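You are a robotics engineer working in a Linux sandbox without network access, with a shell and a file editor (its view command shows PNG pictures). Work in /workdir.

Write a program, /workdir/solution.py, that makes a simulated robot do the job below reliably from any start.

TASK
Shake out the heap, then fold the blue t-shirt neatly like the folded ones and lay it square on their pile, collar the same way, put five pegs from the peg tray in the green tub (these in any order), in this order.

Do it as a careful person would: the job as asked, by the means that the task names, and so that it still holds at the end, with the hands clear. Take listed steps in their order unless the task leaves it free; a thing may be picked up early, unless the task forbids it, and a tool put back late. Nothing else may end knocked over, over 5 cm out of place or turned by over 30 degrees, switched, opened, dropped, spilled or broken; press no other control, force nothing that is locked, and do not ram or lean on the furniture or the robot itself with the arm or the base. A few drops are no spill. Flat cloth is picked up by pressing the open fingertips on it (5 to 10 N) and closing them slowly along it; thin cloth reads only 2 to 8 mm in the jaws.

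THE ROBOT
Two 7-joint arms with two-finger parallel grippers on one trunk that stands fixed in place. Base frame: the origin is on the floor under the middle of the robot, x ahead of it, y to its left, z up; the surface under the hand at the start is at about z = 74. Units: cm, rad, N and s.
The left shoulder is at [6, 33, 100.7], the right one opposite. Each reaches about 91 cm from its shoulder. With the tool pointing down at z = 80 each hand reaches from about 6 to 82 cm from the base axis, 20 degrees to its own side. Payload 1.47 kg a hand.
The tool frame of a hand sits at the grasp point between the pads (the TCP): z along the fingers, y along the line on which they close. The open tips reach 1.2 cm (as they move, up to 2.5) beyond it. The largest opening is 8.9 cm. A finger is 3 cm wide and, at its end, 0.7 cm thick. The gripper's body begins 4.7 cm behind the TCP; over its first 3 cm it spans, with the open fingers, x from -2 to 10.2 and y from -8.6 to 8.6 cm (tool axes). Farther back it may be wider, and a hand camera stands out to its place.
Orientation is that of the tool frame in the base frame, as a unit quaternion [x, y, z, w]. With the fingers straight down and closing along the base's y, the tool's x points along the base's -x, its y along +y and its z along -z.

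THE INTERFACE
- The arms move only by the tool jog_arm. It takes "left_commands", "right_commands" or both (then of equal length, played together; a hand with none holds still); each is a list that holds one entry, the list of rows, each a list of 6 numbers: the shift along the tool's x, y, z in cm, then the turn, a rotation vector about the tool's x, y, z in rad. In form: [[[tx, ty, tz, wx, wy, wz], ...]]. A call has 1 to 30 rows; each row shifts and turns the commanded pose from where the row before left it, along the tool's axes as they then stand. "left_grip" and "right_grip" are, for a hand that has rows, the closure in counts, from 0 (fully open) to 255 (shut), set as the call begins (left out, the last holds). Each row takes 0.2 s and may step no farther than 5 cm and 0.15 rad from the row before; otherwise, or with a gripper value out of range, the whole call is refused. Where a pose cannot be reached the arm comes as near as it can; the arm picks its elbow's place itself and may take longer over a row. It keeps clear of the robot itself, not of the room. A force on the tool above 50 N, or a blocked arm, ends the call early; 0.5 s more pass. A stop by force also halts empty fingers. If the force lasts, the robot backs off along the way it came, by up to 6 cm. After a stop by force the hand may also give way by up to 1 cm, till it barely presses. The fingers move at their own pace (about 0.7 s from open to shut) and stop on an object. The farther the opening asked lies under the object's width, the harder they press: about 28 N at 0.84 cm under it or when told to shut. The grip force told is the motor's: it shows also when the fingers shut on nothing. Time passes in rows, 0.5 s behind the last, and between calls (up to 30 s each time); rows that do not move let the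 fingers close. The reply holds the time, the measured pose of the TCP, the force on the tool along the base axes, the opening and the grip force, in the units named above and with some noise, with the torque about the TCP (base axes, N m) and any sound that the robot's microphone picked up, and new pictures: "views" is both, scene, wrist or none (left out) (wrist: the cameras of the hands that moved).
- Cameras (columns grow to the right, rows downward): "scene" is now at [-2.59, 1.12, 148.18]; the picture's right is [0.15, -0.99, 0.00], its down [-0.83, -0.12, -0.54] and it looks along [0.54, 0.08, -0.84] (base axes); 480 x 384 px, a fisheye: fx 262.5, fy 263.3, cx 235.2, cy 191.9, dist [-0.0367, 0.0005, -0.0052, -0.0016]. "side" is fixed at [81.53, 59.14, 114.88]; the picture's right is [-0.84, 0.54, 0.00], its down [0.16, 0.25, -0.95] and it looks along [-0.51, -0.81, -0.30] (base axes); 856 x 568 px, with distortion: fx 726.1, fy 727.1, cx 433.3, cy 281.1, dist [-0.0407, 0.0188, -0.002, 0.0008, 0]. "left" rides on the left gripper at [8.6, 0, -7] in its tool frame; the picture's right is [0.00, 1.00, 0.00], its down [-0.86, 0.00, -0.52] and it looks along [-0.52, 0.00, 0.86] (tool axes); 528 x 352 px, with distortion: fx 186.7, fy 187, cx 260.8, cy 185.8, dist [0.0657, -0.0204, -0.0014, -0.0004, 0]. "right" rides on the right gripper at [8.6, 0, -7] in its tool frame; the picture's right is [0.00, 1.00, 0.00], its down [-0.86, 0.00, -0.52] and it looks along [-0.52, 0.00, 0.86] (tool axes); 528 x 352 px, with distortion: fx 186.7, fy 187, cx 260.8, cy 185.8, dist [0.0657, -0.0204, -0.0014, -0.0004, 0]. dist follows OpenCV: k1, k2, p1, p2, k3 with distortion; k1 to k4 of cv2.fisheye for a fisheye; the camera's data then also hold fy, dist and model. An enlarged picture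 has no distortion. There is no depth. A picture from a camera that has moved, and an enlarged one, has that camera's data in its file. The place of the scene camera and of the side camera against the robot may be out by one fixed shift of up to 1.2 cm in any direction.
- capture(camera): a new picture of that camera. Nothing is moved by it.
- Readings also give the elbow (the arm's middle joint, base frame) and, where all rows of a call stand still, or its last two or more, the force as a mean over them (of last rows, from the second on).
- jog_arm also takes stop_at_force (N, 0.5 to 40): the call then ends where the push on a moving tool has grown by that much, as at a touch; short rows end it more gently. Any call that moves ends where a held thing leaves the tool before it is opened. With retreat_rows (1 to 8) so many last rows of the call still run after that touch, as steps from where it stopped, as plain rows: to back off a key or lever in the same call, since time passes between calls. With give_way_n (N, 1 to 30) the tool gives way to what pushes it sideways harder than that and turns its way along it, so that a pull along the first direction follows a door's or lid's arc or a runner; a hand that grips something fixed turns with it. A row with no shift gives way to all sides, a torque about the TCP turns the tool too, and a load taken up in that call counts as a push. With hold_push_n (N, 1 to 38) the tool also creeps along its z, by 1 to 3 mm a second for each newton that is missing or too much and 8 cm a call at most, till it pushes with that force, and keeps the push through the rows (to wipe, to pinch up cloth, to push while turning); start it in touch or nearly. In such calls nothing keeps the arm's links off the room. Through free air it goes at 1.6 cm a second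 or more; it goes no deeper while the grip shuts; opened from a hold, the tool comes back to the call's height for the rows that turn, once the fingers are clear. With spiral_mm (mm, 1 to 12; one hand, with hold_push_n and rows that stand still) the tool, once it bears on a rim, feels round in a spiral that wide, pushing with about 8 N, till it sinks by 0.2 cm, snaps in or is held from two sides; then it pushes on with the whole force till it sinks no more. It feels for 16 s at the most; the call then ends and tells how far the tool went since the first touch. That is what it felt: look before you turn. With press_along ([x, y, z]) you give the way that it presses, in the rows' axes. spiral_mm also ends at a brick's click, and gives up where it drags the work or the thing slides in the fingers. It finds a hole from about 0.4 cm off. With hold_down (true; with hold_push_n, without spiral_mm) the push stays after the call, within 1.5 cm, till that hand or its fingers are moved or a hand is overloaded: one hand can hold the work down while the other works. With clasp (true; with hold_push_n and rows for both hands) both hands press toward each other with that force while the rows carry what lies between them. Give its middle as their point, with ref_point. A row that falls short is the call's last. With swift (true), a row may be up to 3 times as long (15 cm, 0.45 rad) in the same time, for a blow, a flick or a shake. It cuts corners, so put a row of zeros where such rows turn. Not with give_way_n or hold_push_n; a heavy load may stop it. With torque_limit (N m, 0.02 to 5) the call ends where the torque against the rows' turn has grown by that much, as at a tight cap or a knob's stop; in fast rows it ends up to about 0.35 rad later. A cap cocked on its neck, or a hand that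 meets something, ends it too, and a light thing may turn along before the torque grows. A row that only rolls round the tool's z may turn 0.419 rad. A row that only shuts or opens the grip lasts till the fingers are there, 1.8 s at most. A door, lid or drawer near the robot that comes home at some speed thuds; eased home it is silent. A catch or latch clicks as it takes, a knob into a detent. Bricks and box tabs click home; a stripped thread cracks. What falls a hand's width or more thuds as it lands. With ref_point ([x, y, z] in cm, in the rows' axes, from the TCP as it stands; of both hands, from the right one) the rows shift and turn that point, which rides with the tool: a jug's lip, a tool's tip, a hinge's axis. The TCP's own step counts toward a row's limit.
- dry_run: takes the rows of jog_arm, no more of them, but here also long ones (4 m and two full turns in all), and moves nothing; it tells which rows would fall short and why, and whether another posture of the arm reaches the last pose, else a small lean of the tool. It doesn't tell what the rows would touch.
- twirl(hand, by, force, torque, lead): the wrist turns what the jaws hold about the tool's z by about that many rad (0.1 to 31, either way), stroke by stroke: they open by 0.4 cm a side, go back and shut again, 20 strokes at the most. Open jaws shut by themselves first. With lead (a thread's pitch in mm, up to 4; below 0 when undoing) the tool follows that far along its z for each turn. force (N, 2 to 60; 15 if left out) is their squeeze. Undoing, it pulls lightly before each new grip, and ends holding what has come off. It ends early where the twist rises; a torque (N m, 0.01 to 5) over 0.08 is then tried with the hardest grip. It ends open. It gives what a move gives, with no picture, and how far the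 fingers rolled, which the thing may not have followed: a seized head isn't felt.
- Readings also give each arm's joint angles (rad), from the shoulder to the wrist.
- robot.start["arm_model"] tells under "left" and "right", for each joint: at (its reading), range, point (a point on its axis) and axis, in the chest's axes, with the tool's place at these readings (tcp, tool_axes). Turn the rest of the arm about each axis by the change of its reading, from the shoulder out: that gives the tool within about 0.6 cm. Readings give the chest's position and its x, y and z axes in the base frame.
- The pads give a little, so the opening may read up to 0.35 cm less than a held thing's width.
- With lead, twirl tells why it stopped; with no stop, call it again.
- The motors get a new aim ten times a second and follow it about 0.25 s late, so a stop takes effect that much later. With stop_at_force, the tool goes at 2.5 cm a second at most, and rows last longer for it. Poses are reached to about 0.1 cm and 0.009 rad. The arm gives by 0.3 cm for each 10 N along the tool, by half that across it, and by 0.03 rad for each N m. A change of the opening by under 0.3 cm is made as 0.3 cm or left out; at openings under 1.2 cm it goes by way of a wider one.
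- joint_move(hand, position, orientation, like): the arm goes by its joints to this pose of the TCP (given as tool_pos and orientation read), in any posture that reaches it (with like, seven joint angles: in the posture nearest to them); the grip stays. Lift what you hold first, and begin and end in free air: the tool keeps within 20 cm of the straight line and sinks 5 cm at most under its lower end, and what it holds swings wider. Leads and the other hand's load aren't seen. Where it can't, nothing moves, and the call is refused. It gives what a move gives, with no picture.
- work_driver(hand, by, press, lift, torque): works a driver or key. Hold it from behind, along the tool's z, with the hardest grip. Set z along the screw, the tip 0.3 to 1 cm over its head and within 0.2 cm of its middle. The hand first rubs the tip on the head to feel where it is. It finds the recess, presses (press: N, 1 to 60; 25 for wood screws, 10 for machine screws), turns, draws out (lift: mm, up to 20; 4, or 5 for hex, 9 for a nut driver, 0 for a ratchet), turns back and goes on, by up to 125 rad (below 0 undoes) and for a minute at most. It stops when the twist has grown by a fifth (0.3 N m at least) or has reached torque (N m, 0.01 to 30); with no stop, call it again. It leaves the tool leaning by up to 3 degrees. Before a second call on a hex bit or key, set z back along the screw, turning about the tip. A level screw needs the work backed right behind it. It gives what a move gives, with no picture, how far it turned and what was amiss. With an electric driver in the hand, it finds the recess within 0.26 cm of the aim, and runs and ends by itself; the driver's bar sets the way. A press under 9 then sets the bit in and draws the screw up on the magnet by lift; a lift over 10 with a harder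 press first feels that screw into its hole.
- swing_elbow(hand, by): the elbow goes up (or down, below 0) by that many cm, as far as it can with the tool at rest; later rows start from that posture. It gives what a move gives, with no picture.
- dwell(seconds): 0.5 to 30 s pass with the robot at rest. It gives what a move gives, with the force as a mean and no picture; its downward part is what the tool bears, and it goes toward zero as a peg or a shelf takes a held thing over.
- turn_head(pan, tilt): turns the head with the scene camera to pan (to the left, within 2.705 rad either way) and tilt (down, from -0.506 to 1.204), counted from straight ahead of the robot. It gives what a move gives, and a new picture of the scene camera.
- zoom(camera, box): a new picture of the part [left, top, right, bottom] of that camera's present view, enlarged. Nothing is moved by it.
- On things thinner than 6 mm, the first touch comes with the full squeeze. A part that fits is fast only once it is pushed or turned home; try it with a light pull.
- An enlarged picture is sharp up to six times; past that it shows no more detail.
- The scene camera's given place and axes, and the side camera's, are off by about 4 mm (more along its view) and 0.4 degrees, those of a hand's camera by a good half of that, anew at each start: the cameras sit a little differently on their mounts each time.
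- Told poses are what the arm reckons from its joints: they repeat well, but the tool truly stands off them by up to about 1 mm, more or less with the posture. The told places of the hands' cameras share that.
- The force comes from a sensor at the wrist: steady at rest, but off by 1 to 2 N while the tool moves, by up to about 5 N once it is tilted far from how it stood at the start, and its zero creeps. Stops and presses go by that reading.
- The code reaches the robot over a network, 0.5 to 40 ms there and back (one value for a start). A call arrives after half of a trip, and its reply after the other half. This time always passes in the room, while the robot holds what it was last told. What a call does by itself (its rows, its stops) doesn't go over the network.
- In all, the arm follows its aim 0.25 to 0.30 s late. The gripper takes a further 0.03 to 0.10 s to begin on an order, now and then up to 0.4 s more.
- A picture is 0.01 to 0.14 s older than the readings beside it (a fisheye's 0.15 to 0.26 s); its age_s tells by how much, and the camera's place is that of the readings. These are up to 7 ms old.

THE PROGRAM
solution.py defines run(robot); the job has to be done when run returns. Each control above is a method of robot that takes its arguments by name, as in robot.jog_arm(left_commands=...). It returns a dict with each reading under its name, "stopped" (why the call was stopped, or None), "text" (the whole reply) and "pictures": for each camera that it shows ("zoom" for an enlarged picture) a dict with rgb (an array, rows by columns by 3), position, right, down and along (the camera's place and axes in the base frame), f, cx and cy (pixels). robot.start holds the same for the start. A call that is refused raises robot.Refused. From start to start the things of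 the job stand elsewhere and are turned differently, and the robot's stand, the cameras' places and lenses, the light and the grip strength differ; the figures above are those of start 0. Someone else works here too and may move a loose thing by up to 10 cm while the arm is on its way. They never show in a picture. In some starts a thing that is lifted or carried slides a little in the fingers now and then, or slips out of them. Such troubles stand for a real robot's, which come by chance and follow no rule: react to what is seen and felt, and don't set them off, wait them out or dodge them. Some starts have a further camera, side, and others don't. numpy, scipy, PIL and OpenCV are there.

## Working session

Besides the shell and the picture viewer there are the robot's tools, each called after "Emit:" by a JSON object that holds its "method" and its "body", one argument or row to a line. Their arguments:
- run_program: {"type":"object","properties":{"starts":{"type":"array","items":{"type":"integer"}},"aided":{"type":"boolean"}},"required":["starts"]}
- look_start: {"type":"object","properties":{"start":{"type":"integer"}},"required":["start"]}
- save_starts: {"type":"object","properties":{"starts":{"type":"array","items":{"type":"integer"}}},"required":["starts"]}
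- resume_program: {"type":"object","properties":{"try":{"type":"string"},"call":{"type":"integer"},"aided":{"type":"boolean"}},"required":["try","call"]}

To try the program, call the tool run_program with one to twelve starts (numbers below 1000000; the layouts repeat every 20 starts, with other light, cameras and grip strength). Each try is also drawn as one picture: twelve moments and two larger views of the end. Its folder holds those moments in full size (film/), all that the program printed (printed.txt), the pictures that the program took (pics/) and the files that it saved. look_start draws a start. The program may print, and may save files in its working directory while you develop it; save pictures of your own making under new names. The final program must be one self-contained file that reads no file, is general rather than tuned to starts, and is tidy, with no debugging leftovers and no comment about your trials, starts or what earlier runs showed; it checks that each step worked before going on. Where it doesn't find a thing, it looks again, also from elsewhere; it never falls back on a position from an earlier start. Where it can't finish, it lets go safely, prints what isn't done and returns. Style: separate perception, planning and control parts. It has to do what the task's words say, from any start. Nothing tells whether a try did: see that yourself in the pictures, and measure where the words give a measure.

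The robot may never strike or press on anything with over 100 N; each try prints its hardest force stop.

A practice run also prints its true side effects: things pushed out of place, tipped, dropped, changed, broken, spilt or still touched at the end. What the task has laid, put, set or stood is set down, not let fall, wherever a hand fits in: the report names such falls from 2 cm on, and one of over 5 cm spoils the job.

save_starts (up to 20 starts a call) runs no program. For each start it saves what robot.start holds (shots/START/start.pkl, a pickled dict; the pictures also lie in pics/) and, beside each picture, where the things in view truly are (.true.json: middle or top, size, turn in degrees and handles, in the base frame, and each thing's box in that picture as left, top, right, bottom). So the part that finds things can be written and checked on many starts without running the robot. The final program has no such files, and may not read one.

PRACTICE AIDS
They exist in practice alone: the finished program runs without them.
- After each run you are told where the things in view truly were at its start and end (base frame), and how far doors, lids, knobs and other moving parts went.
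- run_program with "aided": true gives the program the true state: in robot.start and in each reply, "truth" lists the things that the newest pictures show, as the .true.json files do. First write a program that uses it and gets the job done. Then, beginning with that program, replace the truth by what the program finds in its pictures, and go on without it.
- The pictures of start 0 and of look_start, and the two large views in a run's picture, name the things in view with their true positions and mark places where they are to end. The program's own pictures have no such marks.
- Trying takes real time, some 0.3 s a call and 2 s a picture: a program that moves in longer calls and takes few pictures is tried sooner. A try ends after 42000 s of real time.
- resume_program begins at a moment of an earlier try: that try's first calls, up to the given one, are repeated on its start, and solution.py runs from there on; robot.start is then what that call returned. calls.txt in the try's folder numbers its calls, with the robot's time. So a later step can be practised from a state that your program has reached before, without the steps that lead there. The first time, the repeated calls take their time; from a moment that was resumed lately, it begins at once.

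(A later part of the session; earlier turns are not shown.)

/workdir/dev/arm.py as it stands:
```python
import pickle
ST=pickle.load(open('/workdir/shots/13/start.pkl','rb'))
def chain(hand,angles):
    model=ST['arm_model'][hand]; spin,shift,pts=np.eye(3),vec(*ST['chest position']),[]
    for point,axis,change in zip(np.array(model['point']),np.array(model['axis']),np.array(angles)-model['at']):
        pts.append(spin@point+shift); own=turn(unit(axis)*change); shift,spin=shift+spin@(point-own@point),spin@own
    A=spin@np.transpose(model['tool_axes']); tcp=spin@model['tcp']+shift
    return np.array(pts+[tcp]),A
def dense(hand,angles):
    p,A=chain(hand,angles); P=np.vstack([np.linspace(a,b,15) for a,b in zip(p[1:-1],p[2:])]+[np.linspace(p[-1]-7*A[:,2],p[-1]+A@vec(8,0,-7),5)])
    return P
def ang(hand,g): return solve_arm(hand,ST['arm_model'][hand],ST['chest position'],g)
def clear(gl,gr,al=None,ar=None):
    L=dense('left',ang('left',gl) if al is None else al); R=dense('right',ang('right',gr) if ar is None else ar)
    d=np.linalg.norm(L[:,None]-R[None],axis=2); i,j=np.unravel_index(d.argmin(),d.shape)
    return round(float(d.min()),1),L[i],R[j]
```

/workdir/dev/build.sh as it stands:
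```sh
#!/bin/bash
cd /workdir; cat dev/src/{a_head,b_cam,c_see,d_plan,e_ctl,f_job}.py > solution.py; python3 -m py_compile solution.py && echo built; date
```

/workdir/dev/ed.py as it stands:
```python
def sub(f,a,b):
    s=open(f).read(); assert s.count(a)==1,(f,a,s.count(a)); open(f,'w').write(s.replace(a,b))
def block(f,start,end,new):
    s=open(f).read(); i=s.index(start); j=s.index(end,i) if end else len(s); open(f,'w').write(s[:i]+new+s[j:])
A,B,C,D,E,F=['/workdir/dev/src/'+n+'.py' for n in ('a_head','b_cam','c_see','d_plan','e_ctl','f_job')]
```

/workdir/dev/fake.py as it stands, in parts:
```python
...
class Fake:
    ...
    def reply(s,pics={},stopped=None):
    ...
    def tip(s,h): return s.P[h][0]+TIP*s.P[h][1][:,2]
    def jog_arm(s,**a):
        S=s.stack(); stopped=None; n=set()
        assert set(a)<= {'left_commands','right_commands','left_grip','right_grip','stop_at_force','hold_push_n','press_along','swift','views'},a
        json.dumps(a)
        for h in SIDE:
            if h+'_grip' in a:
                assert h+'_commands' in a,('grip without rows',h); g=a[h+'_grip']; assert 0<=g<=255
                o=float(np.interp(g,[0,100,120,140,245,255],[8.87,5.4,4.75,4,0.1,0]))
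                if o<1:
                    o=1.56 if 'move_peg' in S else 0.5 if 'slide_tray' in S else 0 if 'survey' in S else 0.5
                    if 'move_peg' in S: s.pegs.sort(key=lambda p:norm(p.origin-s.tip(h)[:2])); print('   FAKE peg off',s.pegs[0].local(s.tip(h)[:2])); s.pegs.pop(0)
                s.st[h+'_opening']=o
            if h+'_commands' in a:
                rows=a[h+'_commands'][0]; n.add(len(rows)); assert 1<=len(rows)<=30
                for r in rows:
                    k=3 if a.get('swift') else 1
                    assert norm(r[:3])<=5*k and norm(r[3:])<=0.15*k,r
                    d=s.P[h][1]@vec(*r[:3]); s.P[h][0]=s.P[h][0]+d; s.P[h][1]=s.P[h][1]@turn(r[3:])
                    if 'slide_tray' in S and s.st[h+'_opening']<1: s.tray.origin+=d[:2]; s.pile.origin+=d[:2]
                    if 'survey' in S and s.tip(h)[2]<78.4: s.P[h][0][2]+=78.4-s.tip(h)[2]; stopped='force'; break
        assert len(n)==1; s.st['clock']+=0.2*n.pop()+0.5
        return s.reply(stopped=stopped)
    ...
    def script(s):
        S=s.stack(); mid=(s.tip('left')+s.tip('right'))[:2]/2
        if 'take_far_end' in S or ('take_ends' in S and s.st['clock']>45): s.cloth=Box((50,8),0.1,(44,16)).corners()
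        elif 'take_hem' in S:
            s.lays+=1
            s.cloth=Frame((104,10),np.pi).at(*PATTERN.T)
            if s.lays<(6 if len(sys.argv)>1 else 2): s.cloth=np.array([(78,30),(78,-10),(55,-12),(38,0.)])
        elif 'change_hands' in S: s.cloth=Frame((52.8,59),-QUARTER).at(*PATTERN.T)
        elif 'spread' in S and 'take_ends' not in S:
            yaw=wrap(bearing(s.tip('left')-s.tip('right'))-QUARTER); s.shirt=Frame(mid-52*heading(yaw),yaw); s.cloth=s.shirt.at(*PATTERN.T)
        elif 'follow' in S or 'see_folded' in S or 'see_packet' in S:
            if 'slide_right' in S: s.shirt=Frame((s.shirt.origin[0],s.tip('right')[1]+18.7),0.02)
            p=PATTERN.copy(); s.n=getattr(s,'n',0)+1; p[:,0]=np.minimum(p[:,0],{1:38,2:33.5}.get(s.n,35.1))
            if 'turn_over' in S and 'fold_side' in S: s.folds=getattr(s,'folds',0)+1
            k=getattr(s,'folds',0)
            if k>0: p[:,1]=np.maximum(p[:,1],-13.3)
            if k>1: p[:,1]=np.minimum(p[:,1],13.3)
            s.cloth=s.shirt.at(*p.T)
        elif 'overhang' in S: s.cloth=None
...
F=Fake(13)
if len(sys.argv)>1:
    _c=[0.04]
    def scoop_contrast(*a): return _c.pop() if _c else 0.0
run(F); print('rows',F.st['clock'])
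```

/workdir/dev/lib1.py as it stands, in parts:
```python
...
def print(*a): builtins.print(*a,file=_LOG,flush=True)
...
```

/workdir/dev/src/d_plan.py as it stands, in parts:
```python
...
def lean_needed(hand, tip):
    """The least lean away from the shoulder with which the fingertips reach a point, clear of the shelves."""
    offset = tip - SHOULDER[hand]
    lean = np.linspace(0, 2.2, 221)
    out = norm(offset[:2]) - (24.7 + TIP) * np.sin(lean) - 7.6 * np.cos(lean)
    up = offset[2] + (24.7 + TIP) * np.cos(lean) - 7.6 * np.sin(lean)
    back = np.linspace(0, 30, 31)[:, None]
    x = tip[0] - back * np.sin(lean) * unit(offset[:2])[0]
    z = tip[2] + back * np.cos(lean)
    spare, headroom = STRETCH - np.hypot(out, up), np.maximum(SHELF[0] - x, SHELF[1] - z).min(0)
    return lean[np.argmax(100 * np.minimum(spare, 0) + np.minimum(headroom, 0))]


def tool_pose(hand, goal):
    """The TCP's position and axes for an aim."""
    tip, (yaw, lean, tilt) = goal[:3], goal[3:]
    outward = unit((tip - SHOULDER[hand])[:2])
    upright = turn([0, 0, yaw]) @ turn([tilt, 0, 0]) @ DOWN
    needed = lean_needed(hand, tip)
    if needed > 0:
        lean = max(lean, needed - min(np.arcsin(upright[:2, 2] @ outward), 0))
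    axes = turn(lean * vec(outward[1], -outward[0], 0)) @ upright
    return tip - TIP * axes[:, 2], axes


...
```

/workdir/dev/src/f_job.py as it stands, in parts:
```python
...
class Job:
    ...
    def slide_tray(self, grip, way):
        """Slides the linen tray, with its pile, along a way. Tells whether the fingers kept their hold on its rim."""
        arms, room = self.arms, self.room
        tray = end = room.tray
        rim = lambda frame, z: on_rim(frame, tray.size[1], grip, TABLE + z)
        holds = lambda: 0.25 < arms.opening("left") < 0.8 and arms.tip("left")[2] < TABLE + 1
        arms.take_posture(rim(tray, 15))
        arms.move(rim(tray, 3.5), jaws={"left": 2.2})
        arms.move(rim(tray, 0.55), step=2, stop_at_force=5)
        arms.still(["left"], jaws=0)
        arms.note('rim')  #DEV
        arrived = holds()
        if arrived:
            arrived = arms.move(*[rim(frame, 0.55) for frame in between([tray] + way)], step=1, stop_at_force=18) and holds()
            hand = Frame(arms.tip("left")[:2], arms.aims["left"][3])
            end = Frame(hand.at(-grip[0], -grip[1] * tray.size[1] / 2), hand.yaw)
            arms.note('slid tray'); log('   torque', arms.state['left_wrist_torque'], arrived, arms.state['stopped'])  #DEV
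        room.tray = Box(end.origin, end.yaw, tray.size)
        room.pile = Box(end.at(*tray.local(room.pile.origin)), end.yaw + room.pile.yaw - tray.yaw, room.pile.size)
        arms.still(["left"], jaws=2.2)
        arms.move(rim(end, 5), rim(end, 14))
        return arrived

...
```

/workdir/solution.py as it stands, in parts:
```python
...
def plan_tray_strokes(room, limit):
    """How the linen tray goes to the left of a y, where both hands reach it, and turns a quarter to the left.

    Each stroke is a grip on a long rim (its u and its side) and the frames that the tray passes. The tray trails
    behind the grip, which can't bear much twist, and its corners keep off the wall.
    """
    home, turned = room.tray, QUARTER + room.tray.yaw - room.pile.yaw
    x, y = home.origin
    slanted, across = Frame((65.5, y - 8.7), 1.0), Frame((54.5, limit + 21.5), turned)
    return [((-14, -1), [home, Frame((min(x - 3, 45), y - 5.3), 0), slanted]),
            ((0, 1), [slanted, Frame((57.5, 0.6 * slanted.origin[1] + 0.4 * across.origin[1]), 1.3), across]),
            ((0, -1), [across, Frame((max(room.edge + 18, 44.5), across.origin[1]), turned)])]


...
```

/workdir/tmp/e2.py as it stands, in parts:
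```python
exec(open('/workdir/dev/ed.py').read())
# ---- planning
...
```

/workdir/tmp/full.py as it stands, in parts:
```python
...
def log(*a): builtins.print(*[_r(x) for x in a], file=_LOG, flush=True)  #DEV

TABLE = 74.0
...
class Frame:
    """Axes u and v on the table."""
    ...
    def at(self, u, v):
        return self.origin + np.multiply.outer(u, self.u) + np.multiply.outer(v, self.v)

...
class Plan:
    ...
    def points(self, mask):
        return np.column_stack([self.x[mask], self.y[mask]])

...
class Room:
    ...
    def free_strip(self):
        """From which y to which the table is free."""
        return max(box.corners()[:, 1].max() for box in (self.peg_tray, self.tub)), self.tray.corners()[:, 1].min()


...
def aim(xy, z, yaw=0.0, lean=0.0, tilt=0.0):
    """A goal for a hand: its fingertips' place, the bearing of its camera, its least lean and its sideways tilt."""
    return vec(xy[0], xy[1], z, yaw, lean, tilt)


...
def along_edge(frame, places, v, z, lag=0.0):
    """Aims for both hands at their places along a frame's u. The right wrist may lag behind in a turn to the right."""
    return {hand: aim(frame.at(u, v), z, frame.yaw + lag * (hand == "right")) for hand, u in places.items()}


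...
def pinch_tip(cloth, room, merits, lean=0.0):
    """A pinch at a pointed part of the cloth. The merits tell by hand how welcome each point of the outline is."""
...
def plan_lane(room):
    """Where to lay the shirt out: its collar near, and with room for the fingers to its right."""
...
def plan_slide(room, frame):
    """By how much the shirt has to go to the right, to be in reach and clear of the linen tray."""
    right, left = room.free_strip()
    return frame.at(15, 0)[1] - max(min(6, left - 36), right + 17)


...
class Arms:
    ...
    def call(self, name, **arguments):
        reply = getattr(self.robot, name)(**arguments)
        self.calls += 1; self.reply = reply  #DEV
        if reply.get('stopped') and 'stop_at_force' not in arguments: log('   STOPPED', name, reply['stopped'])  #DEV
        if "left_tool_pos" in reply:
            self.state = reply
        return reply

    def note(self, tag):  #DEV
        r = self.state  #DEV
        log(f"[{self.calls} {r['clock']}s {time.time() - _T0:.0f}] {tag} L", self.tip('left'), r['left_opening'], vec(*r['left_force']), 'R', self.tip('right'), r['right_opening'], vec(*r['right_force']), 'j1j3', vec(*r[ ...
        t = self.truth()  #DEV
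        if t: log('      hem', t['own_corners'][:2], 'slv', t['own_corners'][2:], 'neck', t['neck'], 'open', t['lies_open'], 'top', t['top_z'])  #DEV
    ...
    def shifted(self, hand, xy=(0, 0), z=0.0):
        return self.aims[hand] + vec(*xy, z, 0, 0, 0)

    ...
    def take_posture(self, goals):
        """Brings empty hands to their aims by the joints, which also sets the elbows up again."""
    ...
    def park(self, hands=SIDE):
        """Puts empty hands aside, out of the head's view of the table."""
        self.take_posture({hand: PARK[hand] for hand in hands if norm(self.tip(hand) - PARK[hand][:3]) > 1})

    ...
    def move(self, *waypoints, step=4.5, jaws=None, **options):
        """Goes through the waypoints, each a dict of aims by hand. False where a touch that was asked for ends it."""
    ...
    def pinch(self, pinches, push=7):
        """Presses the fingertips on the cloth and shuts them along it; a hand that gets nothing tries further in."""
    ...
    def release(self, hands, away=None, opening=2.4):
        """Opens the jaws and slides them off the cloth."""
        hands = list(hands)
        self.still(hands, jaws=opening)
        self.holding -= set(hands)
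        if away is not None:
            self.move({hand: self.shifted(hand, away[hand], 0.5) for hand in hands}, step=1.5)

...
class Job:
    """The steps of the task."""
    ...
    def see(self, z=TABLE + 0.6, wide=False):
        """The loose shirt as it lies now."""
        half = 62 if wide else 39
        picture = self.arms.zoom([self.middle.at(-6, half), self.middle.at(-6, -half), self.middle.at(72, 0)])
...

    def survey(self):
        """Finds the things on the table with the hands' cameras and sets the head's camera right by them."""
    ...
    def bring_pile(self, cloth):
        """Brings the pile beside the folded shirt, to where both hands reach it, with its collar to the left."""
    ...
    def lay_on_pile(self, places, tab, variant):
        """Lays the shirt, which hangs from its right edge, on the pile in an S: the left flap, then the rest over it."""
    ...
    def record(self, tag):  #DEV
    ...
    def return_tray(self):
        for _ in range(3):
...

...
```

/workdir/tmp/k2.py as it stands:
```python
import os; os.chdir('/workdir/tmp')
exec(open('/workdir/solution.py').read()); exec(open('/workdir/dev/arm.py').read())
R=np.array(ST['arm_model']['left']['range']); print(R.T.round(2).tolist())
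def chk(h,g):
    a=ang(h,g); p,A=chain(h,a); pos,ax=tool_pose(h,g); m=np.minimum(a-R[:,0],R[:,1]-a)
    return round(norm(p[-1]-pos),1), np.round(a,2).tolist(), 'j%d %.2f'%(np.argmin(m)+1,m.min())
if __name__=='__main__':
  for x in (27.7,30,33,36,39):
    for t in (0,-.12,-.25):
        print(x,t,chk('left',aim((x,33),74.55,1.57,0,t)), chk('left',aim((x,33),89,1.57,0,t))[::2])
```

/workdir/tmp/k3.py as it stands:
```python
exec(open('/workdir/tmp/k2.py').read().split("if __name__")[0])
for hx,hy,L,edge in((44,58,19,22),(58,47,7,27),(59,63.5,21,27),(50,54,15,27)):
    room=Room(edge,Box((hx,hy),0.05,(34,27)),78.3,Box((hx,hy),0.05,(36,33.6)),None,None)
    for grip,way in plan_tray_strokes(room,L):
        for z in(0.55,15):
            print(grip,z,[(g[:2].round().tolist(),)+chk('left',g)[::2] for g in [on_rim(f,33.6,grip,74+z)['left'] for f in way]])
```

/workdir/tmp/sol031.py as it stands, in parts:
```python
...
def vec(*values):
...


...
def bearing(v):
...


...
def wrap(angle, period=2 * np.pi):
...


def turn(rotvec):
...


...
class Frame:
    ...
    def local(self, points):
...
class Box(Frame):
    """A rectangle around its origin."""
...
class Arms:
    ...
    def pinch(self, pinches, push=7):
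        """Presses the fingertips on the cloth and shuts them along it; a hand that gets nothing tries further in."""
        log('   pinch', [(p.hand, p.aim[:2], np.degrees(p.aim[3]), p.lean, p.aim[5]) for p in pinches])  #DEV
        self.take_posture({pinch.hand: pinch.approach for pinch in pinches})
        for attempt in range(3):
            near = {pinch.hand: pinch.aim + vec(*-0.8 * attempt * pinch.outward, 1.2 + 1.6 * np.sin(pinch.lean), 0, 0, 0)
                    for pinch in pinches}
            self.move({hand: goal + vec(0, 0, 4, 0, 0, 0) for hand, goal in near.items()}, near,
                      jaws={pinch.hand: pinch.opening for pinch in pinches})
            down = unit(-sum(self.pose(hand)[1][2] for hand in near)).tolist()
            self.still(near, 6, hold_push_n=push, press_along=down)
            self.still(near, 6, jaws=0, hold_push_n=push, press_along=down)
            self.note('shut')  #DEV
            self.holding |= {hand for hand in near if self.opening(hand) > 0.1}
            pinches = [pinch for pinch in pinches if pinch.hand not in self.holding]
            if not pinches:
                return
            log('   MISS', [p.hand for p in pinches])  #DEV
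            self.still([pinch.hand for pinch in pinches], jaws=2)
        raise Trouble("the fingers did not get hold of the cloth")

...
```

```bash
cd /workdir; cat > tmp/e.py <<'E'
exec(open('/workdir/dev/ed.py').read())
sub(D,'Frame((min(x - 3, 45), y - 5.3), 0)','Frame((min(x - 1.5, 45), y - 5.3), 0)')
E
python3 tmp/e.py; bash dev/build.sh; cp solution.py tmp/full.py; cat > tmp/ov.py <<'E'

def run(robot):
    job = Job(robot); arms = job.arms
    try:
        job.survey(); room = job.room
        def true(tag):
            arms.call('capture', camera='scene')
            log('   TRUE', tag, [(t['name'], t['centre'], t.get('yaw')) for t in arms.reply.get('truth', []) if 'folded' in t['name'] or 'linen' in t['name']])
        cloth = job.see(wide=True); log('heap left', cloth.points[:, 1].max())
        lane = plan_lane(room); want = lane.origin[1] - max(plan_slide(room, lane), 0) + 14
        for _ in range(2):
            if cloth.points[:, 1].max() > want + 1.5:
                p = pinch_tip(cloth, room, {'left': 8 * cloth.points[:, 1]}); arms.pinch([p])
                arms.move({'left': arms.shifted('left', z=9)}, {'left': aim((p.point[0], want - 14), TABLE + 16)}, {'left': aim((p.point[0], max(want - 27, room.free_strip()[0] + 7)), TABLE + 7)})
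                arms.release(['left'], opening=4); arms.park(); cloth = job.see(wide=True); log('heap left', cloth.points[:, 1].max())
        cloth.points = np.array([[40, want]]); log('limit', want)
        true('before'); job.bring_pile(cloth); arms.park(); true('brought')
        base = Frame((47, want - 26.5), 0); places = {'left': -8.5, 'right': 15}
        arms.take_posture({hand: goal for hand, goal in along_edge(base, places, 0, TABLE + 21).items()})
        arms.move(along_edge(base, places, 2, TABLE + 19), along_edge(Frame(base.at(-2, 11), -0.3), places, 0, TABLE + 25),
                  along_edge(Frame((46, base.origin[1] + 22), -1), places, 0, TABLE + 47, 0.15), step=2)
        arms.note('packet hang'); job.lay_on_pile(places, 3.1, 0); log('   joints', arms.state['right_joint angles']); job.record('released')
        job.return_tray(); true('returned')
    except Exception:
        import traceback; log(traceback.format_exc())
    arms.note('end')
E
cat tmp/full.py tmp/ov.py > solution.py
```

```text
built
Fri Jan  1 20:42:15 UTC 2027
```

Emit:
{"method": "run_program", "body": {
  "starts": [9,11,12,13,14,19],
  "aided": true
}}

```text
start 9: the program ran to its end; ended at 267 s after 133 calls; force stops 0; side effects: none; picture: runs/032_start9/film.png
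truly, at the start (base frame, cm): blue t-shirt middle [56.3, 15.2, 78.4], its own corners (two of the hem, then the upper outer ends) [[65.8, 16.1, 74.5], [55.3, 13.3, 74.2], [64.3, 27.8, 75.1], [63.3, 9.2, 74.1]], the middle of its top edge [45.4, 18.3, 74.5], 12% lying open; peg middle [39.9, -36.3, 75.3], turned -76.0 degrees; tub top [56.7, -28.6, 74.4], turned -89.0 degrees; peg middle [39.0, -28.3, 75.3], turned -75.0 degrees; peg middle [37.4, -24.6, 75.3], turned -82.0 degrees; peg middle [38.2, -32.6, 75.3], turned -83.0 degrees; peg middle [35.8, -20.8, 75.3], turned -73.0 degrees; peg tray middle [38.2, -28.5, 74.6], turned -78.0 degrees; green tub middle [56.7, -28.6, 77.0], turned -89.0 degrees
truly, at the end (base frame, cm): blue t-shirt middle [56.2, 2.5, 77.7], its own corners (two of the hem, then the upper outer ends) [[64.2, 15.5, 74.2], [54.3, 13.7, 77.9], [69.3, -7.4, 75.7], [61.7, 8.6, 74.1]], the middle of its top edge [50.7, -8.5, 78.8], 13% lying open; peg middle [39.9, -36.3, 75.3], turned -76.0 degrees; tub top [56.7, -28.6, 74.4], turned -89.0 degrees; peg middle [39.0, -28.3, 75.3], turned -75.0 degrees; peg middle [37.4, -24.6, 75.3], turned -82.0 degrees; peg middle [38.2, -32.6, 75.3], turned -83.0 degrees; peg middle [35.8, -20.8, 75.3], turned -73.0 degrees; peg tray middle [38.2, -28.5, 74.6], turned -78.0 degrees; folded t-shirt middle [50.9, 62.7, 77.4], turned -97.0 degrees; green tub middle [56.7, -28.6, 77.0], turned -89.0 degrees; folded t-shirt middle [52.1, 62.1, 75.4], turned -98.0 degrees; linen tray middle [51.3, 62.7, 74.6], turned -98.0 degrees

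start 11: the program ran to its end; ended at 50 s after 38 calls; force stops 0; side effects: none; picture: runs/032_start11/film.png
truly, at the start (base frame, cm): blue t-shirt middle [54.7, 4.7, 78.4], its own corners (two of the hem, then the upper outer ends) [[45.2, 3.8, 74.5], [55.7, 6.5, 74.2], [46.7, -8.0, 75.1], [47.7, 10.7, 74.1]], the middle of its top edge [65.6, 1.5, 74.5], 12% lying open; peg middle [36.7, -58.8, 75.3], turned 89.0 degrees; tub top [55.1, -38.9, 74.4], turned -87.0 degrees; peg middle [37.9, -46.9, 75.3], turned 79.0 degrees; peg middle [36.3, -54.8, 75.3], turned 80.0 degrees; peg middle [35.9, -50.7, 75.3], turned 87.0 degrees; peg middle [37.5, -42.8, 75.3], turned 86.0 degrees; peg tray middle [36.7, -50.8, 74.6], turned 84.0 degrees; green tub middle [55.1, -38.9, 77.0], turned -87.0 degrees
truly, at the end (base frame, cm): blue t-shirt middle [54.7, 4.7, 78.3], its own corners (two of the hem, then the upper outer ends) [[45.2, 3.8, 74.5], [55.7, 6.5, 74.2], [46.7, -8.1, 75.1], [47.7, 10.7, 74.1]], the middle of its top edge [65.6, 1.5, 74.5], 12% lying open; peg middle [36.7, -58.8, 75.3], turned 89.0 degrees; tub top [55.1, -38.9, 74.4], turned -87.0 degrees; peg middle [37.9, -46.9, 75.3], turned 79.0 degrees; peg middle [36.3, -54.8, 75.3], turned 80.0 degrees; peg middle [35.9, -50.7, 75.3], turned 87.0 degrees; peg middle [37.5, -42.8, 75.3], turned 86.0 degrees; green tub middle [55.1, -38.9, 77.0], turned -87.0 degrees; peg tray middle [36.7, -50.8, 74.6], turned 84.0 degrees; folded t-shirt middle [57.9, 47.6, 77.4], turned -86.0 degrees; linen tray middle [58.3, 47.6, 74.6], turned -86.0 degrees; folded t-shirt middle [59.0, 48.3, 75.4], turned -86.0 degrees

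start 12: the program ran to its end; ended at 52 s after 36 calls; force stops 0; side effects: none; picture: runs/032_start12/film.png
truly, at the start (base frame, cm): blue t-shirt middle [54.7, 19.7, 78.4], its own corners (two of the hem, then the upper outer ends) [[45.2, 18.8, 74.5], [55.7, 21.5, 74.2], [46.7, 7.0, 75.1], [47.7, 25.7, 74.1]], the middle of its top edge [65.6, 16.5, 74.5], 12% lying open; peg middle [37.8, -31.8, 75.3], turned -101.0 degrees; tub top [56.6, -24.1, 74.4], turned -91.0 degrees; peg middle [38.2, -35.9, 75.3], turned -94.0 degrees; peg middle [39.9, -28.0, 75.3], turned -93.0 degrees; peg middle [39.5, -24.0, 75.3], turned -100.0 degrees; peg middle [39.1, -19.9, 75.3], turned -91.0 degrees; peg tray middle [39.1, -27.9, 74.6], turned -96.0 degrees; green tub middle [56.6, -24.1, 77.0], turned -91.0 degrees
truly, at the end (base frame, cm): blue t-shirt middle [54.7, 19.7, 78.4], its own corners (two of the hem, then the upper outer ends) [[45.2, 18.8, 74.5], [55.7, 21.5, 74.2], [46.7, 7.0, 75.1], [47.7, 25.7, 74.1]], the middle of its top edge [65.6, 16.5, 74.5], 12% lying open; peg middle [37.8, -31.8, 75.3], turned -101.0 degrees; tub top [56.6, -24.1, 74.4], turned -91.0 degrees; peg middle [38.2, -35.9, 75.3], turned -94.0 degrees; peg middle [39.9, -28.0, 75.3], turned -93.0 degrees; peg middle [39.5, -24.0, 75.3], turned -100.0 degrees; peg middle [39.1, -19.9, 75.3], turned -91.0 degrees; peg tray middle [39.1, -27.9, 74.6], turned -96.0 degrees; green tub middle [56.6, -24.1, 77.0], turned -91.0 degrees; linen tray middle [52.3, 62.6, 74.6], turned -91.0 degrees; folded t-shirt middle [51.9, 62.6, 77.4], turned -91.0 degrees; folded t-shirt middle [53.2, 62.6, 75.4], turned -92.0 degrees

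start 13: the program ran to its end; ended at 50 s after 38 calls; force stops 0; side effects: none; picture: runs/032_start13/film.png
truly, at the start (base frame, cm): blue t-shirt middle [54.7, 9.7, 78.4], its own corners (two of the hem, then the upper outer ends) [[45.2, 8.8, 74.5], [55.7, 11.5, 74.2], [46.7, -3.0, 75.1], [47.7, 15.7, 74.1]], the middle of its top edge [65.6, 6.5, 74.5], 12% lying open; peg middle [40.9, -22.3, 75.3], turned 77.0 degrees; tub top [57.7, -32.7, 74.4], turned -94.0 degrees; peg middle [38.1, -29.9, 75.3], turned 78.0 degrees; peg middle [37.7, -38.0, 75.3], turned 80.0 degrees; peg middle [37.9, -34.0, 75.3], turned 71.0 degrees; peg middle [40.7, -26.4, 75.3], turned 70.0 degrees; peg tray middle [38.9, -30.1, 74.6], turned 75.0 degrees; green tub middle [57.7, -32.7, 77.0], turned -94.0 degrees
truly, at the end (base frame, cm): blue t-shirt middle [54.7, 9.7, 78.4], its own corners (two of the hem, then the upper outer ends) [[45.2, 8.8, 74.5], [55.7, 11.5, 74.2], [46.7, -3.0, 75.1], [47.7, 15.7, 74.1]], the middle of its top edge [65.6, 6.5, 74.5], 12% lying open; peg middle [40.9, -22.3, 75.3], turned 77.0 degrees; tub top [57.7, -32.7, 74.4], turned -94.0 degrees; peg middle [38.1, -29.9, 75.3], turned 78.0 degrees; peg middle [37.7, -38.0, 75.3], turned 80.0 degrees; peg middle [37.9, -34.0, 75.3], turned 71.0 degrees; peg middle [40.7, -26.4, 75.3], turned 70.0 degrees; peg tray middle [38.9, -30.1, 74.6], turned 75.0 degrees; green tub middle [57.7, -32.7, 77.0], turned -94.0 degrees; linen tray middle [50.5, 54.4, 74.6], turned -88.0 degrees; folded t-shirt middle [50.1, 54.3, 77.4], turned -88.0 degrees; folded t-shirt middle [51.2, 54.8, 75.4], turned -88.0 degrees

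start 14: the program ran to its end; ended at 146 s after 81 calls; force stops 0; side effects: ts linen was pushed out of place; picture: runs/032_start14/film.png
truly, at the start (base frame, cm): blue t-shirt middle [56.3, 15.2, 78.4], its own corners (two of the hem, then the upper outer ends) [[65.8, 16.1, 74.5], [55.3, 13.3, 74.2], [64.3, 27.8, 75.1], [63.3, 9.2, 74.1]], the middle of its top edge [45.4, 18.3, 74.5], 12% lying open; peg middle [35.3, -25.1, 75.3], turned -98.0 degrees; tub top [53.9, -26.2, 74.4], turned -70.0 degrees; peg middle [36.4, -17.1, 75.3], turned -97.0 degrees; peg middle [37.0, -21.1, 75.3], turned -90.0 degrees; peg middle [35.8, -13.1, 75.3], turned -88.0 degrees; peg middle [35.9, -29.1, 75.3], turned -91.0 degrees; peg tray middle [36.2, -21.1, 74.6], turned -93.0 degrees; green tub middle [53.9, -26.2, 77.0], turned -70.0 degrees
truly, at the end (base frame, cm): blue t-shirt middle [56.5, 4.1, 77.6], its own corners (two of the hem, then the upper outer ends) [[66.4, 15.2, 74.2], [56.7, 15.6, 78.3], [67.6, -4.2, 74.4], [62.5, 9.0, 74.1]], the middle of its top edge [50.2, -4.4, 80.4], 12% lying open; peg middle [35.3, -25.1, 75.3], turned -98.0 degrees; tub top [53.9, -26.2, 74.4], turned -70.0 degrees; peg middle [36.4, -17.1, 75.3], turned -97.0 degrees; peg middle [37.0, -21.1, 75.3], turned -90.0 degrees; peg middle [35.8, -13.1, 75.3], turned -88.0 degrees; peg middle [35.9, -29.1, 75.3], turned -91.0 degrees; folded t-shirt middle [54.7, 42.7, 77.4], turned 0.0 degrees; folded t-shirt middle [54.5, 44.0, 75.4], turned -1.0 degrees; linen tray middle [54.6, 43.1, 74.6], turned 0.0 degrees; green tub middle [53.9, -26.2, 77.0], turned -70.0 degrees; peg tray middle [36.2, -21.1, 74.6], turned -93.0 degrees

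start 19: the program ran to its end; ended at 47 s after 36 calls; force stops 0; side effects: none; picture: runs/032_start19/film.png
truly, at the start (base frame, cm): blue t-shirt middle [49.7, 14.7, 78.4], its own corners (two of the hem, then the upper outer ends) [[40.2, 13.8, 74.5], [50.7, 16.5, 74.2], [41.7, 2.0, 75.1], [42.7, 20.6, 74.1]], the middle of its top edge [60.6, 11.5, 74.5], 12% lying open; peg middle [31.3, -35.7, 75.3], turned -92.0 degrees; tub top [48.8, -32.5, 74.4], turned -94.0 degrees; peg middle [32.7, -31.7, 75.3], turned -84.0 degrees; peg middle [32.3, -39.7, 75.3], turned -85.0 degrees; peg middle [31.7, -27.7, 75.3], turned -91.0 degrees; peg middle [30.7, -23.8, 75.3], turned -82.0 degrees; peg tray middle [31.9, -31.7, 74.6], turned -87.0 degrees; green tub middle [48.8, -32.5, 77.0], turned -94.0 degrees
truly, at the end (base frame, cm): blue t-shirt middle [49.7, 14.6, 78.4], its own corners (two of the hem, then the upper outer ends) [[40.2, 13.8, 74.5], [50.7, 16.5, 74.2], [41.7, 2.0, 75.1], [42.7, 20.6, 74.1]], the middle of its top edge [60.6, 11.5, 74.5], 12% lying open; peg middle [31.3, -35.7, 75.3], turned -92.0 degrees; tub top [48.8, -32.5, 74.4], turned -94.0 degrees; peg middle [32.7, -31.7, 75.3], turned -84.0 degrees; peg middle [32.3, -39.7, 75.3], turned -85.0 degrees; peg middle [31.7, -27.7, 75.3], turned -91.0 degrees; peg middle [30.7, -23.8, 75.3], turned -82.0 degrees; green tub middle [48.8, -32.5, 77.0], turned -94.0 degrees; peg tray middle [31.9, -31.7, 74.6], turned -87.0 degrees; linen tray middle [45.5, 58.4, 74.6], turned -89.0 degrees; folded t-shirt middle [45.0, 58.3, 77.4], turned -89.0 degrees; folded t-shirt middle [46.2, 58.6, 75.4], turned -89.0 degrees
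```

```bash
cd /workdir; for k in 9 11 12 13 14 19; do echo "=== $k"; cut -c1-260 runs/032_start$k/log.txt | grep -vE "^      hem|anchors|^   way|survey|^    |File" | sed -E 's/ R \[.*//' ; done
```

```text
=== 9
heap left 28.98
   pinch [['left', array([62.7, 27.3]), -18.29, 0.0, -0.07]]
[27 40.2s 232] shut L [63.  27.  74.5] 0.48 [ 0.2 -1.6  7.2]
heap left 22.62
   pinch [['left', array([51. , 20.9]), 11.42, 0.0, -0.07]]
[36 58.6s 467] shut L [51.2 20.8 74.7] 0.64 [ 0.2 -0.8  6.8]
heap left 16.47
limit 20.0
   TRUE before [['folded t-shirt', [50.4, 63.0, 77.4], -96.0], ['folded t-shirt', [51.7, 62.4, 75.4], -97.0], ['linen tray', [50.9, 63.0, 74.6], -96.0]]
   pile <[50.8 63. ] -6.4 [34.2 27. ]> tray <[50.8 63.1] -6.9 [36.2 33.5]>
[49 75.8s 616] rim L [34.9 48.2 74.5] 0.48 [-0.8 -0.8  0.3]
[51 97.2s 670] slid tray L [72.  33.9 74.6] 0.48 [-3.8 -0.1  1. ]
   torque [-0.07, 0.07, -0.56] True None
   SHORT [['left', array([74. , 32.6, 88. ,  1. ,  0. ,  0.2]), array([73.2, 33. , 84. ]), [0.03, 1.18, 0.05, 0.48, -0.13, 1.64, 1.04]]] ['left hand out of reach, approached as far as the arm can: row 3 (row 3: the arm is stretched; short by 1.1 cm and 0.0 rad
[59 108.8s 684] rim L [51.4 63.6 74.5] 0.48 [ 2.1 -0.9 -0.2]
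[60 120.2s 716] slid tray L [37.8 41.9 74.5] 0.48 [0.7 5.  1. ]
   torque [0.21, 0.07, 0.22] True None
   SHORT [['left', array([71.8, 41.5, 77.5,  1.6,  0. ,  0.2]), array([73.2, 41.4, 86.1]), [-0.11, 1.15, -0.03, 0.47, 0.01, 1.64, 1.43]]] ['left hand out of reach, approached as far as the arm can: row 2 (row 2: the arm is stretched; short by 0.9 cm and 0.052 
   SHORT [['left', array([71.8, 41.5, 77.5,  1.6,  0. ,  0.2]), array([73.1, 41.4, 86.8]), [-0.11, 1.2, -0.03, 0.35, 0.01, 1.71, 1.43]]] ['left hand out of reach, approached as far as the arm can: row 1 (row 1: the arm is stretched; short by 1.5 cm and 0.07 ra
   SHORT [['left', array([71.8, 41.5, 77.5,  1.6,  0. ,  0.2]), array([72.8, 41.4, 87.3]), [-0.11, 1.18, -0.03, 0.38, 0.01, 1.71, 1.43]]] ['left hand out of reach, approached as far as the arm can: row 1 (row 1: the arm is stretched; short by 1.6 cm and 0.07 r
[72 136.2s 736] rim L [71.3 41.5 74.5] 0.48 [-0.6 -1.   0. ]
[73 140.6s 747] slid tray L [61.9 41.4 74.5] 0.48 [ 4.  -0.7  0. ]
   torque [0.11, -0.19, -0.06] True None
   pile <[45.4 42.5] 89.9 [34.4 27. ]> tray <[45.1 41.6] 89.4 [36.2 33.5]>
   TRUE brought [['folded t-shirt', [45.3, 42.4, 77.4], -1.0], ['folded t-shirt', [45.2, 43.7, 75.4], -2.0], ['linen tray', [45.2, 42.8, 74.6], -1.0]]
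[83 159.8s 767] packet hang L [ 41.3  22.5 121. ] 8.08 [ 0.1  0.  -0.1]
[85 164.8s 772] above L [ 50.8  51.  124.4] 8.08 [-0.1  0.1  0. ]
[88 169.7s 778] turning L [ 30.7  51.1 104.1] 8.08 [ 0.1 -0.1 -0.2]
[91 175.2s 784] put L [56.3 51.  80.5] 8.08 [-0.3  0.  -0.1]
   joints [0.76, 0.9, 0.12, 1.06, -0.14, 0.62, 2.47]
   STACK far,left,right / left,near,right [ 0.2 -1.  -0.8] [-1.  -0.7 -1. ]
[102 190.3s 800] released L [ 45.4  31.6 105.3] 8.04 [-0.1 -0.2 -0.2]
[107 197.2s 809] rim L [61.8 41.4 74.6] 0.48 [-0.5  0.4  0. ]
[108 201.5s 818] slid tray L [71.  41.3 74.6] 0.48 [-6.3 -0.2  1.7]
   torque [0.04, 0.08, 0.07] True None
   SHORT [['left', array([73.4, 41.3, 88. ,  1.6,  0. ,  0.2]), array([72.5, 41.3, 83. ]), [-0.1, 1.24, -0.08, 0.4, 0.05, 1.68, 1.43]]] ['left hand out of reach, approached as far as the arm can: row 4 (row 4: the arm is stretched; short by 2.1 cm and 0.0 rad)
   SHORT [['left', array([73.4, 41.3, 88. ,  1.6,  0. ,  0.2]), array([72.3, 41.3, 83.9]), [-0.1, 1.22, -0.07, 0.41, 0.04, 1.69, 1.43]]] ['left hand out of reach, approached as far as the arm can: row 1 (row 1: the arm is stretched; short by 2.0 cm and 0.0 rad
[118 215.7s 835] rim L [37.5 41.7 74.5] 0.48 [ 0.1 -0.3 -0.2]
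[119 227.0s 860] slid tray L [51.4 63.1 74.6] 0.44 [-4.6 -4.5  2.5]
   torque [-0.03, 0.18, -0.03] True None
   SHORT [['left', array([72.4, 33. , 77.5,  1. ,  0. ,  0.2]), array([73.6, 32.2, 85.8]), [0.05, 1.18, -0.02, 0.43, -0.07, 1.67, 1.04]]] ['left hand out of reach, approached as far as the arm can: row 2 (row 2: the arm is stretched; short by 0.5 cm and 0.017 
[127 241.1s 876] rim L [71.9 33.4 74.4] 0.48 [-2.4  0.4  0.9]
[129 262.5s 929] slid tray L [34.8 48.1 74.7] 0.44 [-5.2 -7.4  5.2]
   torque [-0.2, 0.0, -0.02] True None
   TRUE returned [['folded t-shirt', [50.9, 62.7, 77.4], -97.0], ['folded t-shirt', [52.1, 62.1, 75.4], -98.0], ['linen tray', [51.3, 62.7, 74.6], -98.0]]
[133 266.6s 934] end L [ 42.1  48.  102. ] 2.4 [0.1 0.  0. ]
=== 11
heap left 14.24
   pinch [['left', array([67.4, 12.4]), -14.68, 0.0, -0.07]]
[29 35.1s 47] shut L [67.6 12.7 74. ] 0.0 [-1.1  1.6  7.1]
   MISS ['left']
[33 41.7s 113] shut L [67.3 11.9 74. ] 0.0 [-1.5  3.3  7.2]
   MISS ['left']
[37 48.5s 172] shut L [67.1 10.9 74. ] 0.0 [1.2 2.2 6.9]
   MISS ['left']
Traceback (most recent call last):
<run_path>.Trouble: the fingers did not get hold of the cloth

[38 50.1s 184] end L [67.1 10.8 74.1] 2.2 [ 0.1 -1.3  2.4]
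=== 12
heap left 31.24
   pinch [['left', array([67.7, 29.4]), -10.36, 0.0, -0.07]]
[27 35.7s 49] shut L [68.  29.8 74. ] 0.0 [-0.3  3.7  7.2]
   MISS ['left']
[31 43.0s 58] shut L [67.7 28.7 74. ] 0.0 [-0.9  2.6  8. ]
   MISS ['left']
[35 50.5s 67] shut L [67.4 28.  74. ] 0.0 [0.1 3.8 6.8]
   MISS ['left']
Traceback (most recent call last):
<run_path>.Trouble: the fingers did not get hold of the cloth

[36 51.9s 69] end L [67.4 27.9 74.1] 2.2 [ 0.2 -1.   2.4]
=== 13
heap left 20.0
   pinch [['left', array([67.9, 18.2]), -16.26, 0.0, -0.07]]
[29 34.6s 47] shut L [68.2 18.3 73.9] 0.0 [-1.2  3.   7.4]
   MISS ['left']
[33 41.7s 56] shut L [67.9 17.7 73.9] 0.0 [0.7 3.2 6.9]
   MISS ['left']
[37 48.9s 111] shut L [67.5 16.6 73.9] 0.0 [0.2 3.  7.3]
   MISS ['left']
Traceback (most recent call last):
<run_path>.Trouble: the fingers did not get hold of the cloth

[38 50.3s 120] end L [67.5 16.6 74. ] 2.21 [ 0.8 -1.2  2.2]
=== 14
heap left 29.43
   pinch [['left', array([62.9, 27.6]), -7.57, 0.0, -0.07]]
[27 37.2s 157] shut L [63.2 27.6 74.4] 0.36 [ 0.2 -1.6  7. ]
heap left 22.98
   pinch [['left', array([50.8, 21.2]), 16.74, 0.0, -0.07]]
[36 53.0s 350] shut L [51.  21.2 74.5] 0.48 [ 0.  -1.   6.8]
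heap left 17.2
limit 20.8
   TRUE before [['folded t-shirt', [59.3, 63.2, 77.4], -94.0], ['folded t-shirt', [60.6, 62.8, 75.4], -94.0], ['linen tray', [59.8, 63.2, 74.6], -94.0]]
   pile <[59.3 63.2] -2.7 [34.2 27.1]> tray <[59.3 63.5] -2.7 [36.2 33.9]>
[49 70.4s 481] rim L [44.5 47.4 74.6] 0.48 [0.  2.1 0.9]
[50 78.9s 503] slid tray L [34.8 39.5 74.7] 0.43 [ 1.  -2.3  3.3]
   torque [-0.1, 0.21, -0.17] False stopped in row 21 (left hand): the force on the tool changed by as much as was asked; the commanded pose now lies on the row's line, as far along as the tool got
   pile <[46.7 57.6] 6.1 [34.7 27.1]> tray <[46.7 57.8] 5.5 [36.7 33.6]>
[59 91.3s 520] rim L [34.4 39.8 74.5] 0.48 [-1.2 -1.9  0.3]
[61 108.0s 564] slid tray L [72.  34.1 74.7] 0.48 [-4.9 -1.4  3.4]
   torque [0.08, -0.1, -0.49] True None
   SHORT [['left', array([74. , 32.8, 88. ,  1. ,  0. ,  0.2]), array([73.3, 33.4, 83.5]), [0.03, 1.2, 0.03, 0.45, -0.12, 1.65, 1.05]]] ['left hand out of reach, approached as far as the arm can: row 3 (row 3: the arm is stretched; short by 1.4 cm and 0.0 rad)
[69 119.4s 579] rim L [51.4 64.  74.5] 0.48 [ 0.5 -1.   0. ]
[70 130.7s 610] slid tray L [37.9 42.5 74.6] 0.48 [0.1 6.1 4.7]
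   torque [-0.03, 0.11, -0.1] True None
   SHORT [['left', array([71.9, 42.5, 77.5,  1.6,  0. ,  0.2]), array([73.6, 42.6, 86.5]), [-0.12, 1.1, -0.04, 0.55, 0.01, 1.59, 1.43]]] ['left hand out of reach, approached as far as the arm can: row 2 (row 2: the arm is stretched; short by 1.3 cm and 0.087 r
   SHORT [['left', array([71.9, 42.5, 77.5,  1.6,  0. ,  0.2]), array([73.5, 42.6, 87.8]), [-0.12, 1.18, -0.05, 0.37, 0.02, 1.69, 1.43]]] ['left hand out of reach, approached as far as the arm can: row 1 (row 1: the arm is stretched; short by 1.7 cm and 0.087 
   SHORT [['left', array([71.9, 42.5, 77.5,  1.6,  0. ,  0.2]), array([73.4, 42.4, 89.2]), [-0.12, 1.15, -0.04, 0.38, 0.01, 1.7, 1.44]]] ['left hand out of reach, approached as far as the arm can: row 1 (row 1: the arm is stretched; short by 2.0 cm and 0.105 r
   SHORT [['left', array([71.9, 42.5, 77.5,  1.6,  0. ,  0.2]), array([73.1, 42.3, 89.5]), [-0.12, 1.15, -0.04, 0.37, 0.01, 1.71, 1.43]]] ['left hand out of reach, approached as far as the arm can: row 1 (row 1: the arm is stretched; short by 1.8 cm and 0.087 
Traceback (most recent call last):
<run_path>.Trouble: a place was out of reach

[81 145.5s 626] end L [72.9 42.3 90.1] 2.39 [-0.3 -0.5  0.3]
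=== 19
heap left 26.22
   pinch [['left', array([62.2, 24.4]), -11.67, 0.0, -0.07]]
[27 32.5s 45] shut L [62.3 24.5 73.9] 0.0 [-2.   2.2  8.1]
   MISS ['left']
[31 39.2s 53] shut L [62.2 23.8 73.9] 0.0 [-0.5  3.7  7.1]
   MISS ['left']
[35 46.0s 98] shut L [61.8 22.9 73.9] 0.0 [-2.2  3.5  8.6]
   MISS ['left']
Traceback (most recent call last):
<run_path>.Trouble: the fingers did not get hold of the cloth

[36 47.4s 105] end L [61.8 22.8 74.1] 2.21 [ 0.7 -0.9  2.3]
```

```bash
cd /workdir; cat > tmp/e.py <<'E'
exec(open('/workdir/dev/ed.py').read())
sub(D,'lean = np.linspace(0, 2.2, 221)','lean = np.linspace(-0.4, 2.2, 261)')
sub(D,'''    needed = lean_needed(hand, tip)
    if needed > 0:
        lean = max(lean, needed - min(np.arcsin(upright[:2, 2] @ outward), 0))
''','''    lean = max(lean, lean_needed(hand, tip) - min(np.arcsin(upright[:2, 2] @ outward), 0))
''')
sub(F,'step=1, stop_at_force=18)','step=1, stop_at_force=25)')
sub(E,'''        for attempt in range(3):
            near = {pinch.hand: pinch.aim + vec(*-0.8 * attempt * pinch.outward,''','''        for inset in (0, 0.8, 2.4):
            near = {pinch.hand: pinch.aim + vec(*-inset * pinch.outward,''')
f='/workdir/dev/fake.py'
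sub(f,"d=s.P[h][1]@vec(*r[:3]); s.P[h][0]=s.P[h][0]+d; s.P[h][1]=s.P[h][1]@turn(r[3:])",
"H=lambda: Frame(s.tip(h)[:2],bearing(s.P[h][1][:2,0])); h0=H(); d=s.P[h][1]@vec(*r[:3]); s.P[h][0]=s.P[h][0]+d; s.P[h][1]=s.P[h][1]@turn(r[3:]); h1=H()")
sub(f,"s.tray.origin+=d[:2]; s.pile.origin+=d[:2]","s.tray,s.pile=[Box(h1.at(*h0.local(b.origin)),b.yaw+wrap(h1.yaw-h0.yaw),b.size) for b in (s.tray,s.pile)]")
sub(f,"if s.lays<(6 if len(sys.argv)>1 else 2): s.cloth=np.array([(78,30),(78,-10),(55,-12),(38,0.)])",
"if 'corner' in sys.argv: s.cloth=np.array([(78,30),(78,-10),(38,-6),(60,10.)])\n            elif s.lays<2: s.cloth=np.array([(78,30),(78,-10),(55,-12),(38,0.),(42,24)])")
sub(f,"if len(sys.argv)>1:\n    _c","if 'swap' in sys.argv:\n    _c")
sub(f,"run(F); print('rows',F.st['clock'])","run(F); print('rows',F.st['clock'],'tray',F.tray)")
E
python3 tmp/e.py; bash dev/build.sh; python3 tmp/k3.py | grep -vE ", 0.0, .*, 0.0, .*, 0.0, " | cut -c1-150; timeout 500 python3 dev/fake.py 2>&1 | sed -E 's/ L \[.*//' | cut -c1-200 | tail -90
```

```text
built
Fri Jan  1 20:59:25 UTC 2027
[[-3.05, -2.02, -3.05, -0.05, -3.05, -1.66, -3.05], [3.05, 2.06, 3.05, 3.16, 3.05, 3.11, 3.05]]
(0, -1) 0.55 [([71.0, 40.0], 0.0, 'j2 1.05'), ([61.0, 40.0], 0.0, 'j2 1.37')]
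(0, -1) 15 [([74.0, 40.0], 0.0, 'j4 1.11'), ([64.0, 40.0], 0.0, 'j4 1.38')]
(0, -1) 0.55 [([71.0, 28.0], 0.0, 'j2 1.05'), ([62.0, 28.0], 0.0, 'j2 1.37')]
(0, -1) 15 [([74.0, 28.0], 0.0, 'j4 1.13'), ([64.0, 28.0], 0.0, 'j4 1.37')]
(0, -1) 0.55 [([71.0, 42.0], 0.0, 'j2 1.05'), ([62.0, 42.0], 0.0, 'j2 1.35')]
(0, -1) 15 [([74.0, 42.0], 0.0, 'j4 1.11'), ([64.0, 42.0], 0.0, 'j4 1.33')]
(0, -1) 0.55 [([71.0, 36.0], 0.0, 'j2 1.06'), ([62.0, 36.0], 0.0, 'j2 1.37')]
(0, -1) 15 [([74.0, 36.0], 0.0, 'j4 1.11'), ([64.0, 36.0], 0.0, 'j4 1.37')]
   span 44.2 pull 0.0 slack 0.0
   span 45.8 pull 0.0 slack 0.0
   span 47.4 pull 2.24 slack 0.0
   span 48.66 pull 4.26 slack 0.0
[752 1335.8s 28] hem hang
   not the hem, half 24.08
   span 46.02 pull 0.0 slack 0.0
   span 50.02 pull 0.0 slack 0.0
   span 54.02 pull 0.0 slack 0.0
   span 58.02 pull 0.0 slack 0.0
   span 62.02 pull 3.23 slack 0.0
[762 1352.8s 28] two-hand hang
[764 1360.2s 28] laid
   next HEM
   pinch [['left', array([37.1, 32.2]), -135.08, 0.0, 0.07], ['right', array([ 37.1, -12. ]), 134.92, 0.0, -0.07]]
[772 1371.5s 29] shut
   span 42.6 pull 0.0 slack 0.0
   span 44.2 pull 0.0 slack 0.0
   span 45.8 pull 0.0 slack 0.0
   span 47.4 pull 2.24 slack 0.0
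   span 48.66 pull 4.26 slack 0.0
[781 1386.6s 29] hem hang
   not the hem, half 24.08
   span 46.02 pull 0.0 slack 0.0
   span 50.02 pull 0.0 slack 0.0
   span 54.02 pull 0.0 slack 0.0
   span 58.02 pull 0.0 slack 0.0
   span 62.02 pull 3.23 slack 0.0
[791 1403.6s 29] two-hand hang
[793 1411.0s 29] laid
   next HEM
   pinch [['left', array([37.1, 32.2]), -135.08, 0.0, 0.07], ['right', array([ 37.1, -12. ]), 134.92, 0.0, -0.07]]
[801 1422.3s 29] shut
   span 42.6 pull 0.0 slack 0.0
   span 44.2 pull 0.0 slack 0.0
   span 45.8 pull 0.0 slack 0.0
   span 47.4 pull 2.24 slack 0.0
   span 48.66 pull 4.26 slack 0.0
[810 1437.4s 30] hem hang
   not the hem, half 24.08
   span 46.02 pull 0.0 slack 0.0
   span 50.02 pull 0.0 slack 0.0
   span 54.02 pull 0.0 slack 0.0
   span 58.02 pull 0.0 slack 0.0
   span 62.02 pull 3.23 slack 0.0
[820 1454.4s 30] two-hand hang
[822 1461.8s 30] laid
   next HEM
   pinch [['left', array([37.1, 32.2]), -135.08, 0.0, 0.07], ['right', array([ 37.1, -12. ]), 134.92, 0.0, -0.07]]
[830 1473.1s 30] shut
   span 42.6 pull 0.0 slack 0.0
   span 44.2 pull 0.0 slack 0.0
   span 45.8 pull 0.0 slack 0.0
   span 47.4 pull 2.24 slack 0.0
   span 48.66 pull 4.26 slack 0.0
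[839 1488.2s 30] hem hang
   not the hem, half 24.08
   span 46.02 pull 0.0 slack 0.0
   span 50.02 pull 0.0 slack 0.0
   span 54.02 pull 0.0 slack 0.0
   span 58.02 pull 0.0 slack 0.0
   span 62.02 pull 3.23 slack 0.0
[849 1505.2s 30] two-hand hang
[851 1512.6s 30] laid
   next HEM
   pinch [['left', array([37.1, 32.2]), -135.08, 0.0, 0.07], ['right', array([ 37.1, -12. ]), 134.92, 0.0, -0.07]]
[859 1523.9s 31] shut
   span 42.6 pull 0.0 slack 0.0
   span 44.2 pull 0.0 slack 0.0
   span 45.8 pull 0.0 slack 0.0
   span 47.4 pull 2.24 slack 0.0
   span 48.66 pull 4.26 slack 0.0
[868 1539.0s 31] hem hang
   not the hem, half 24.08
   span 46.02 pull 0.0 slack 0.0
   span 50.02 pull 0.0 slack 0.0
   span 54.02 pull 0.0 slack 0.0
   span 58.02 pull 0.0 slack 0.0
   span 62.02 pull 3.23 slack 0.0
[878 1556.0s 31] two-hand hang
[880 1563.4s 31] laid
   next HEM
   pinch [['left', array([37.1, 32.2]), -135.08, 0.0, 0.07], ['right', array([ 37.1, -12. ]), 134.92, 0.0, -0.07]]
[888 1574.7s 32] shut
TROUBLE the shirt did not come to lie flat
[888 1574.7s 32] trouble
Not done: the shirt did not come to lie flat
Not done: the shirt is not on the pile, and so the pegs are left in their tray
[893 1581.5s 32] end
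rows 1581.5 tray <[52. 60.] 2.9 [39. 34.]>
```

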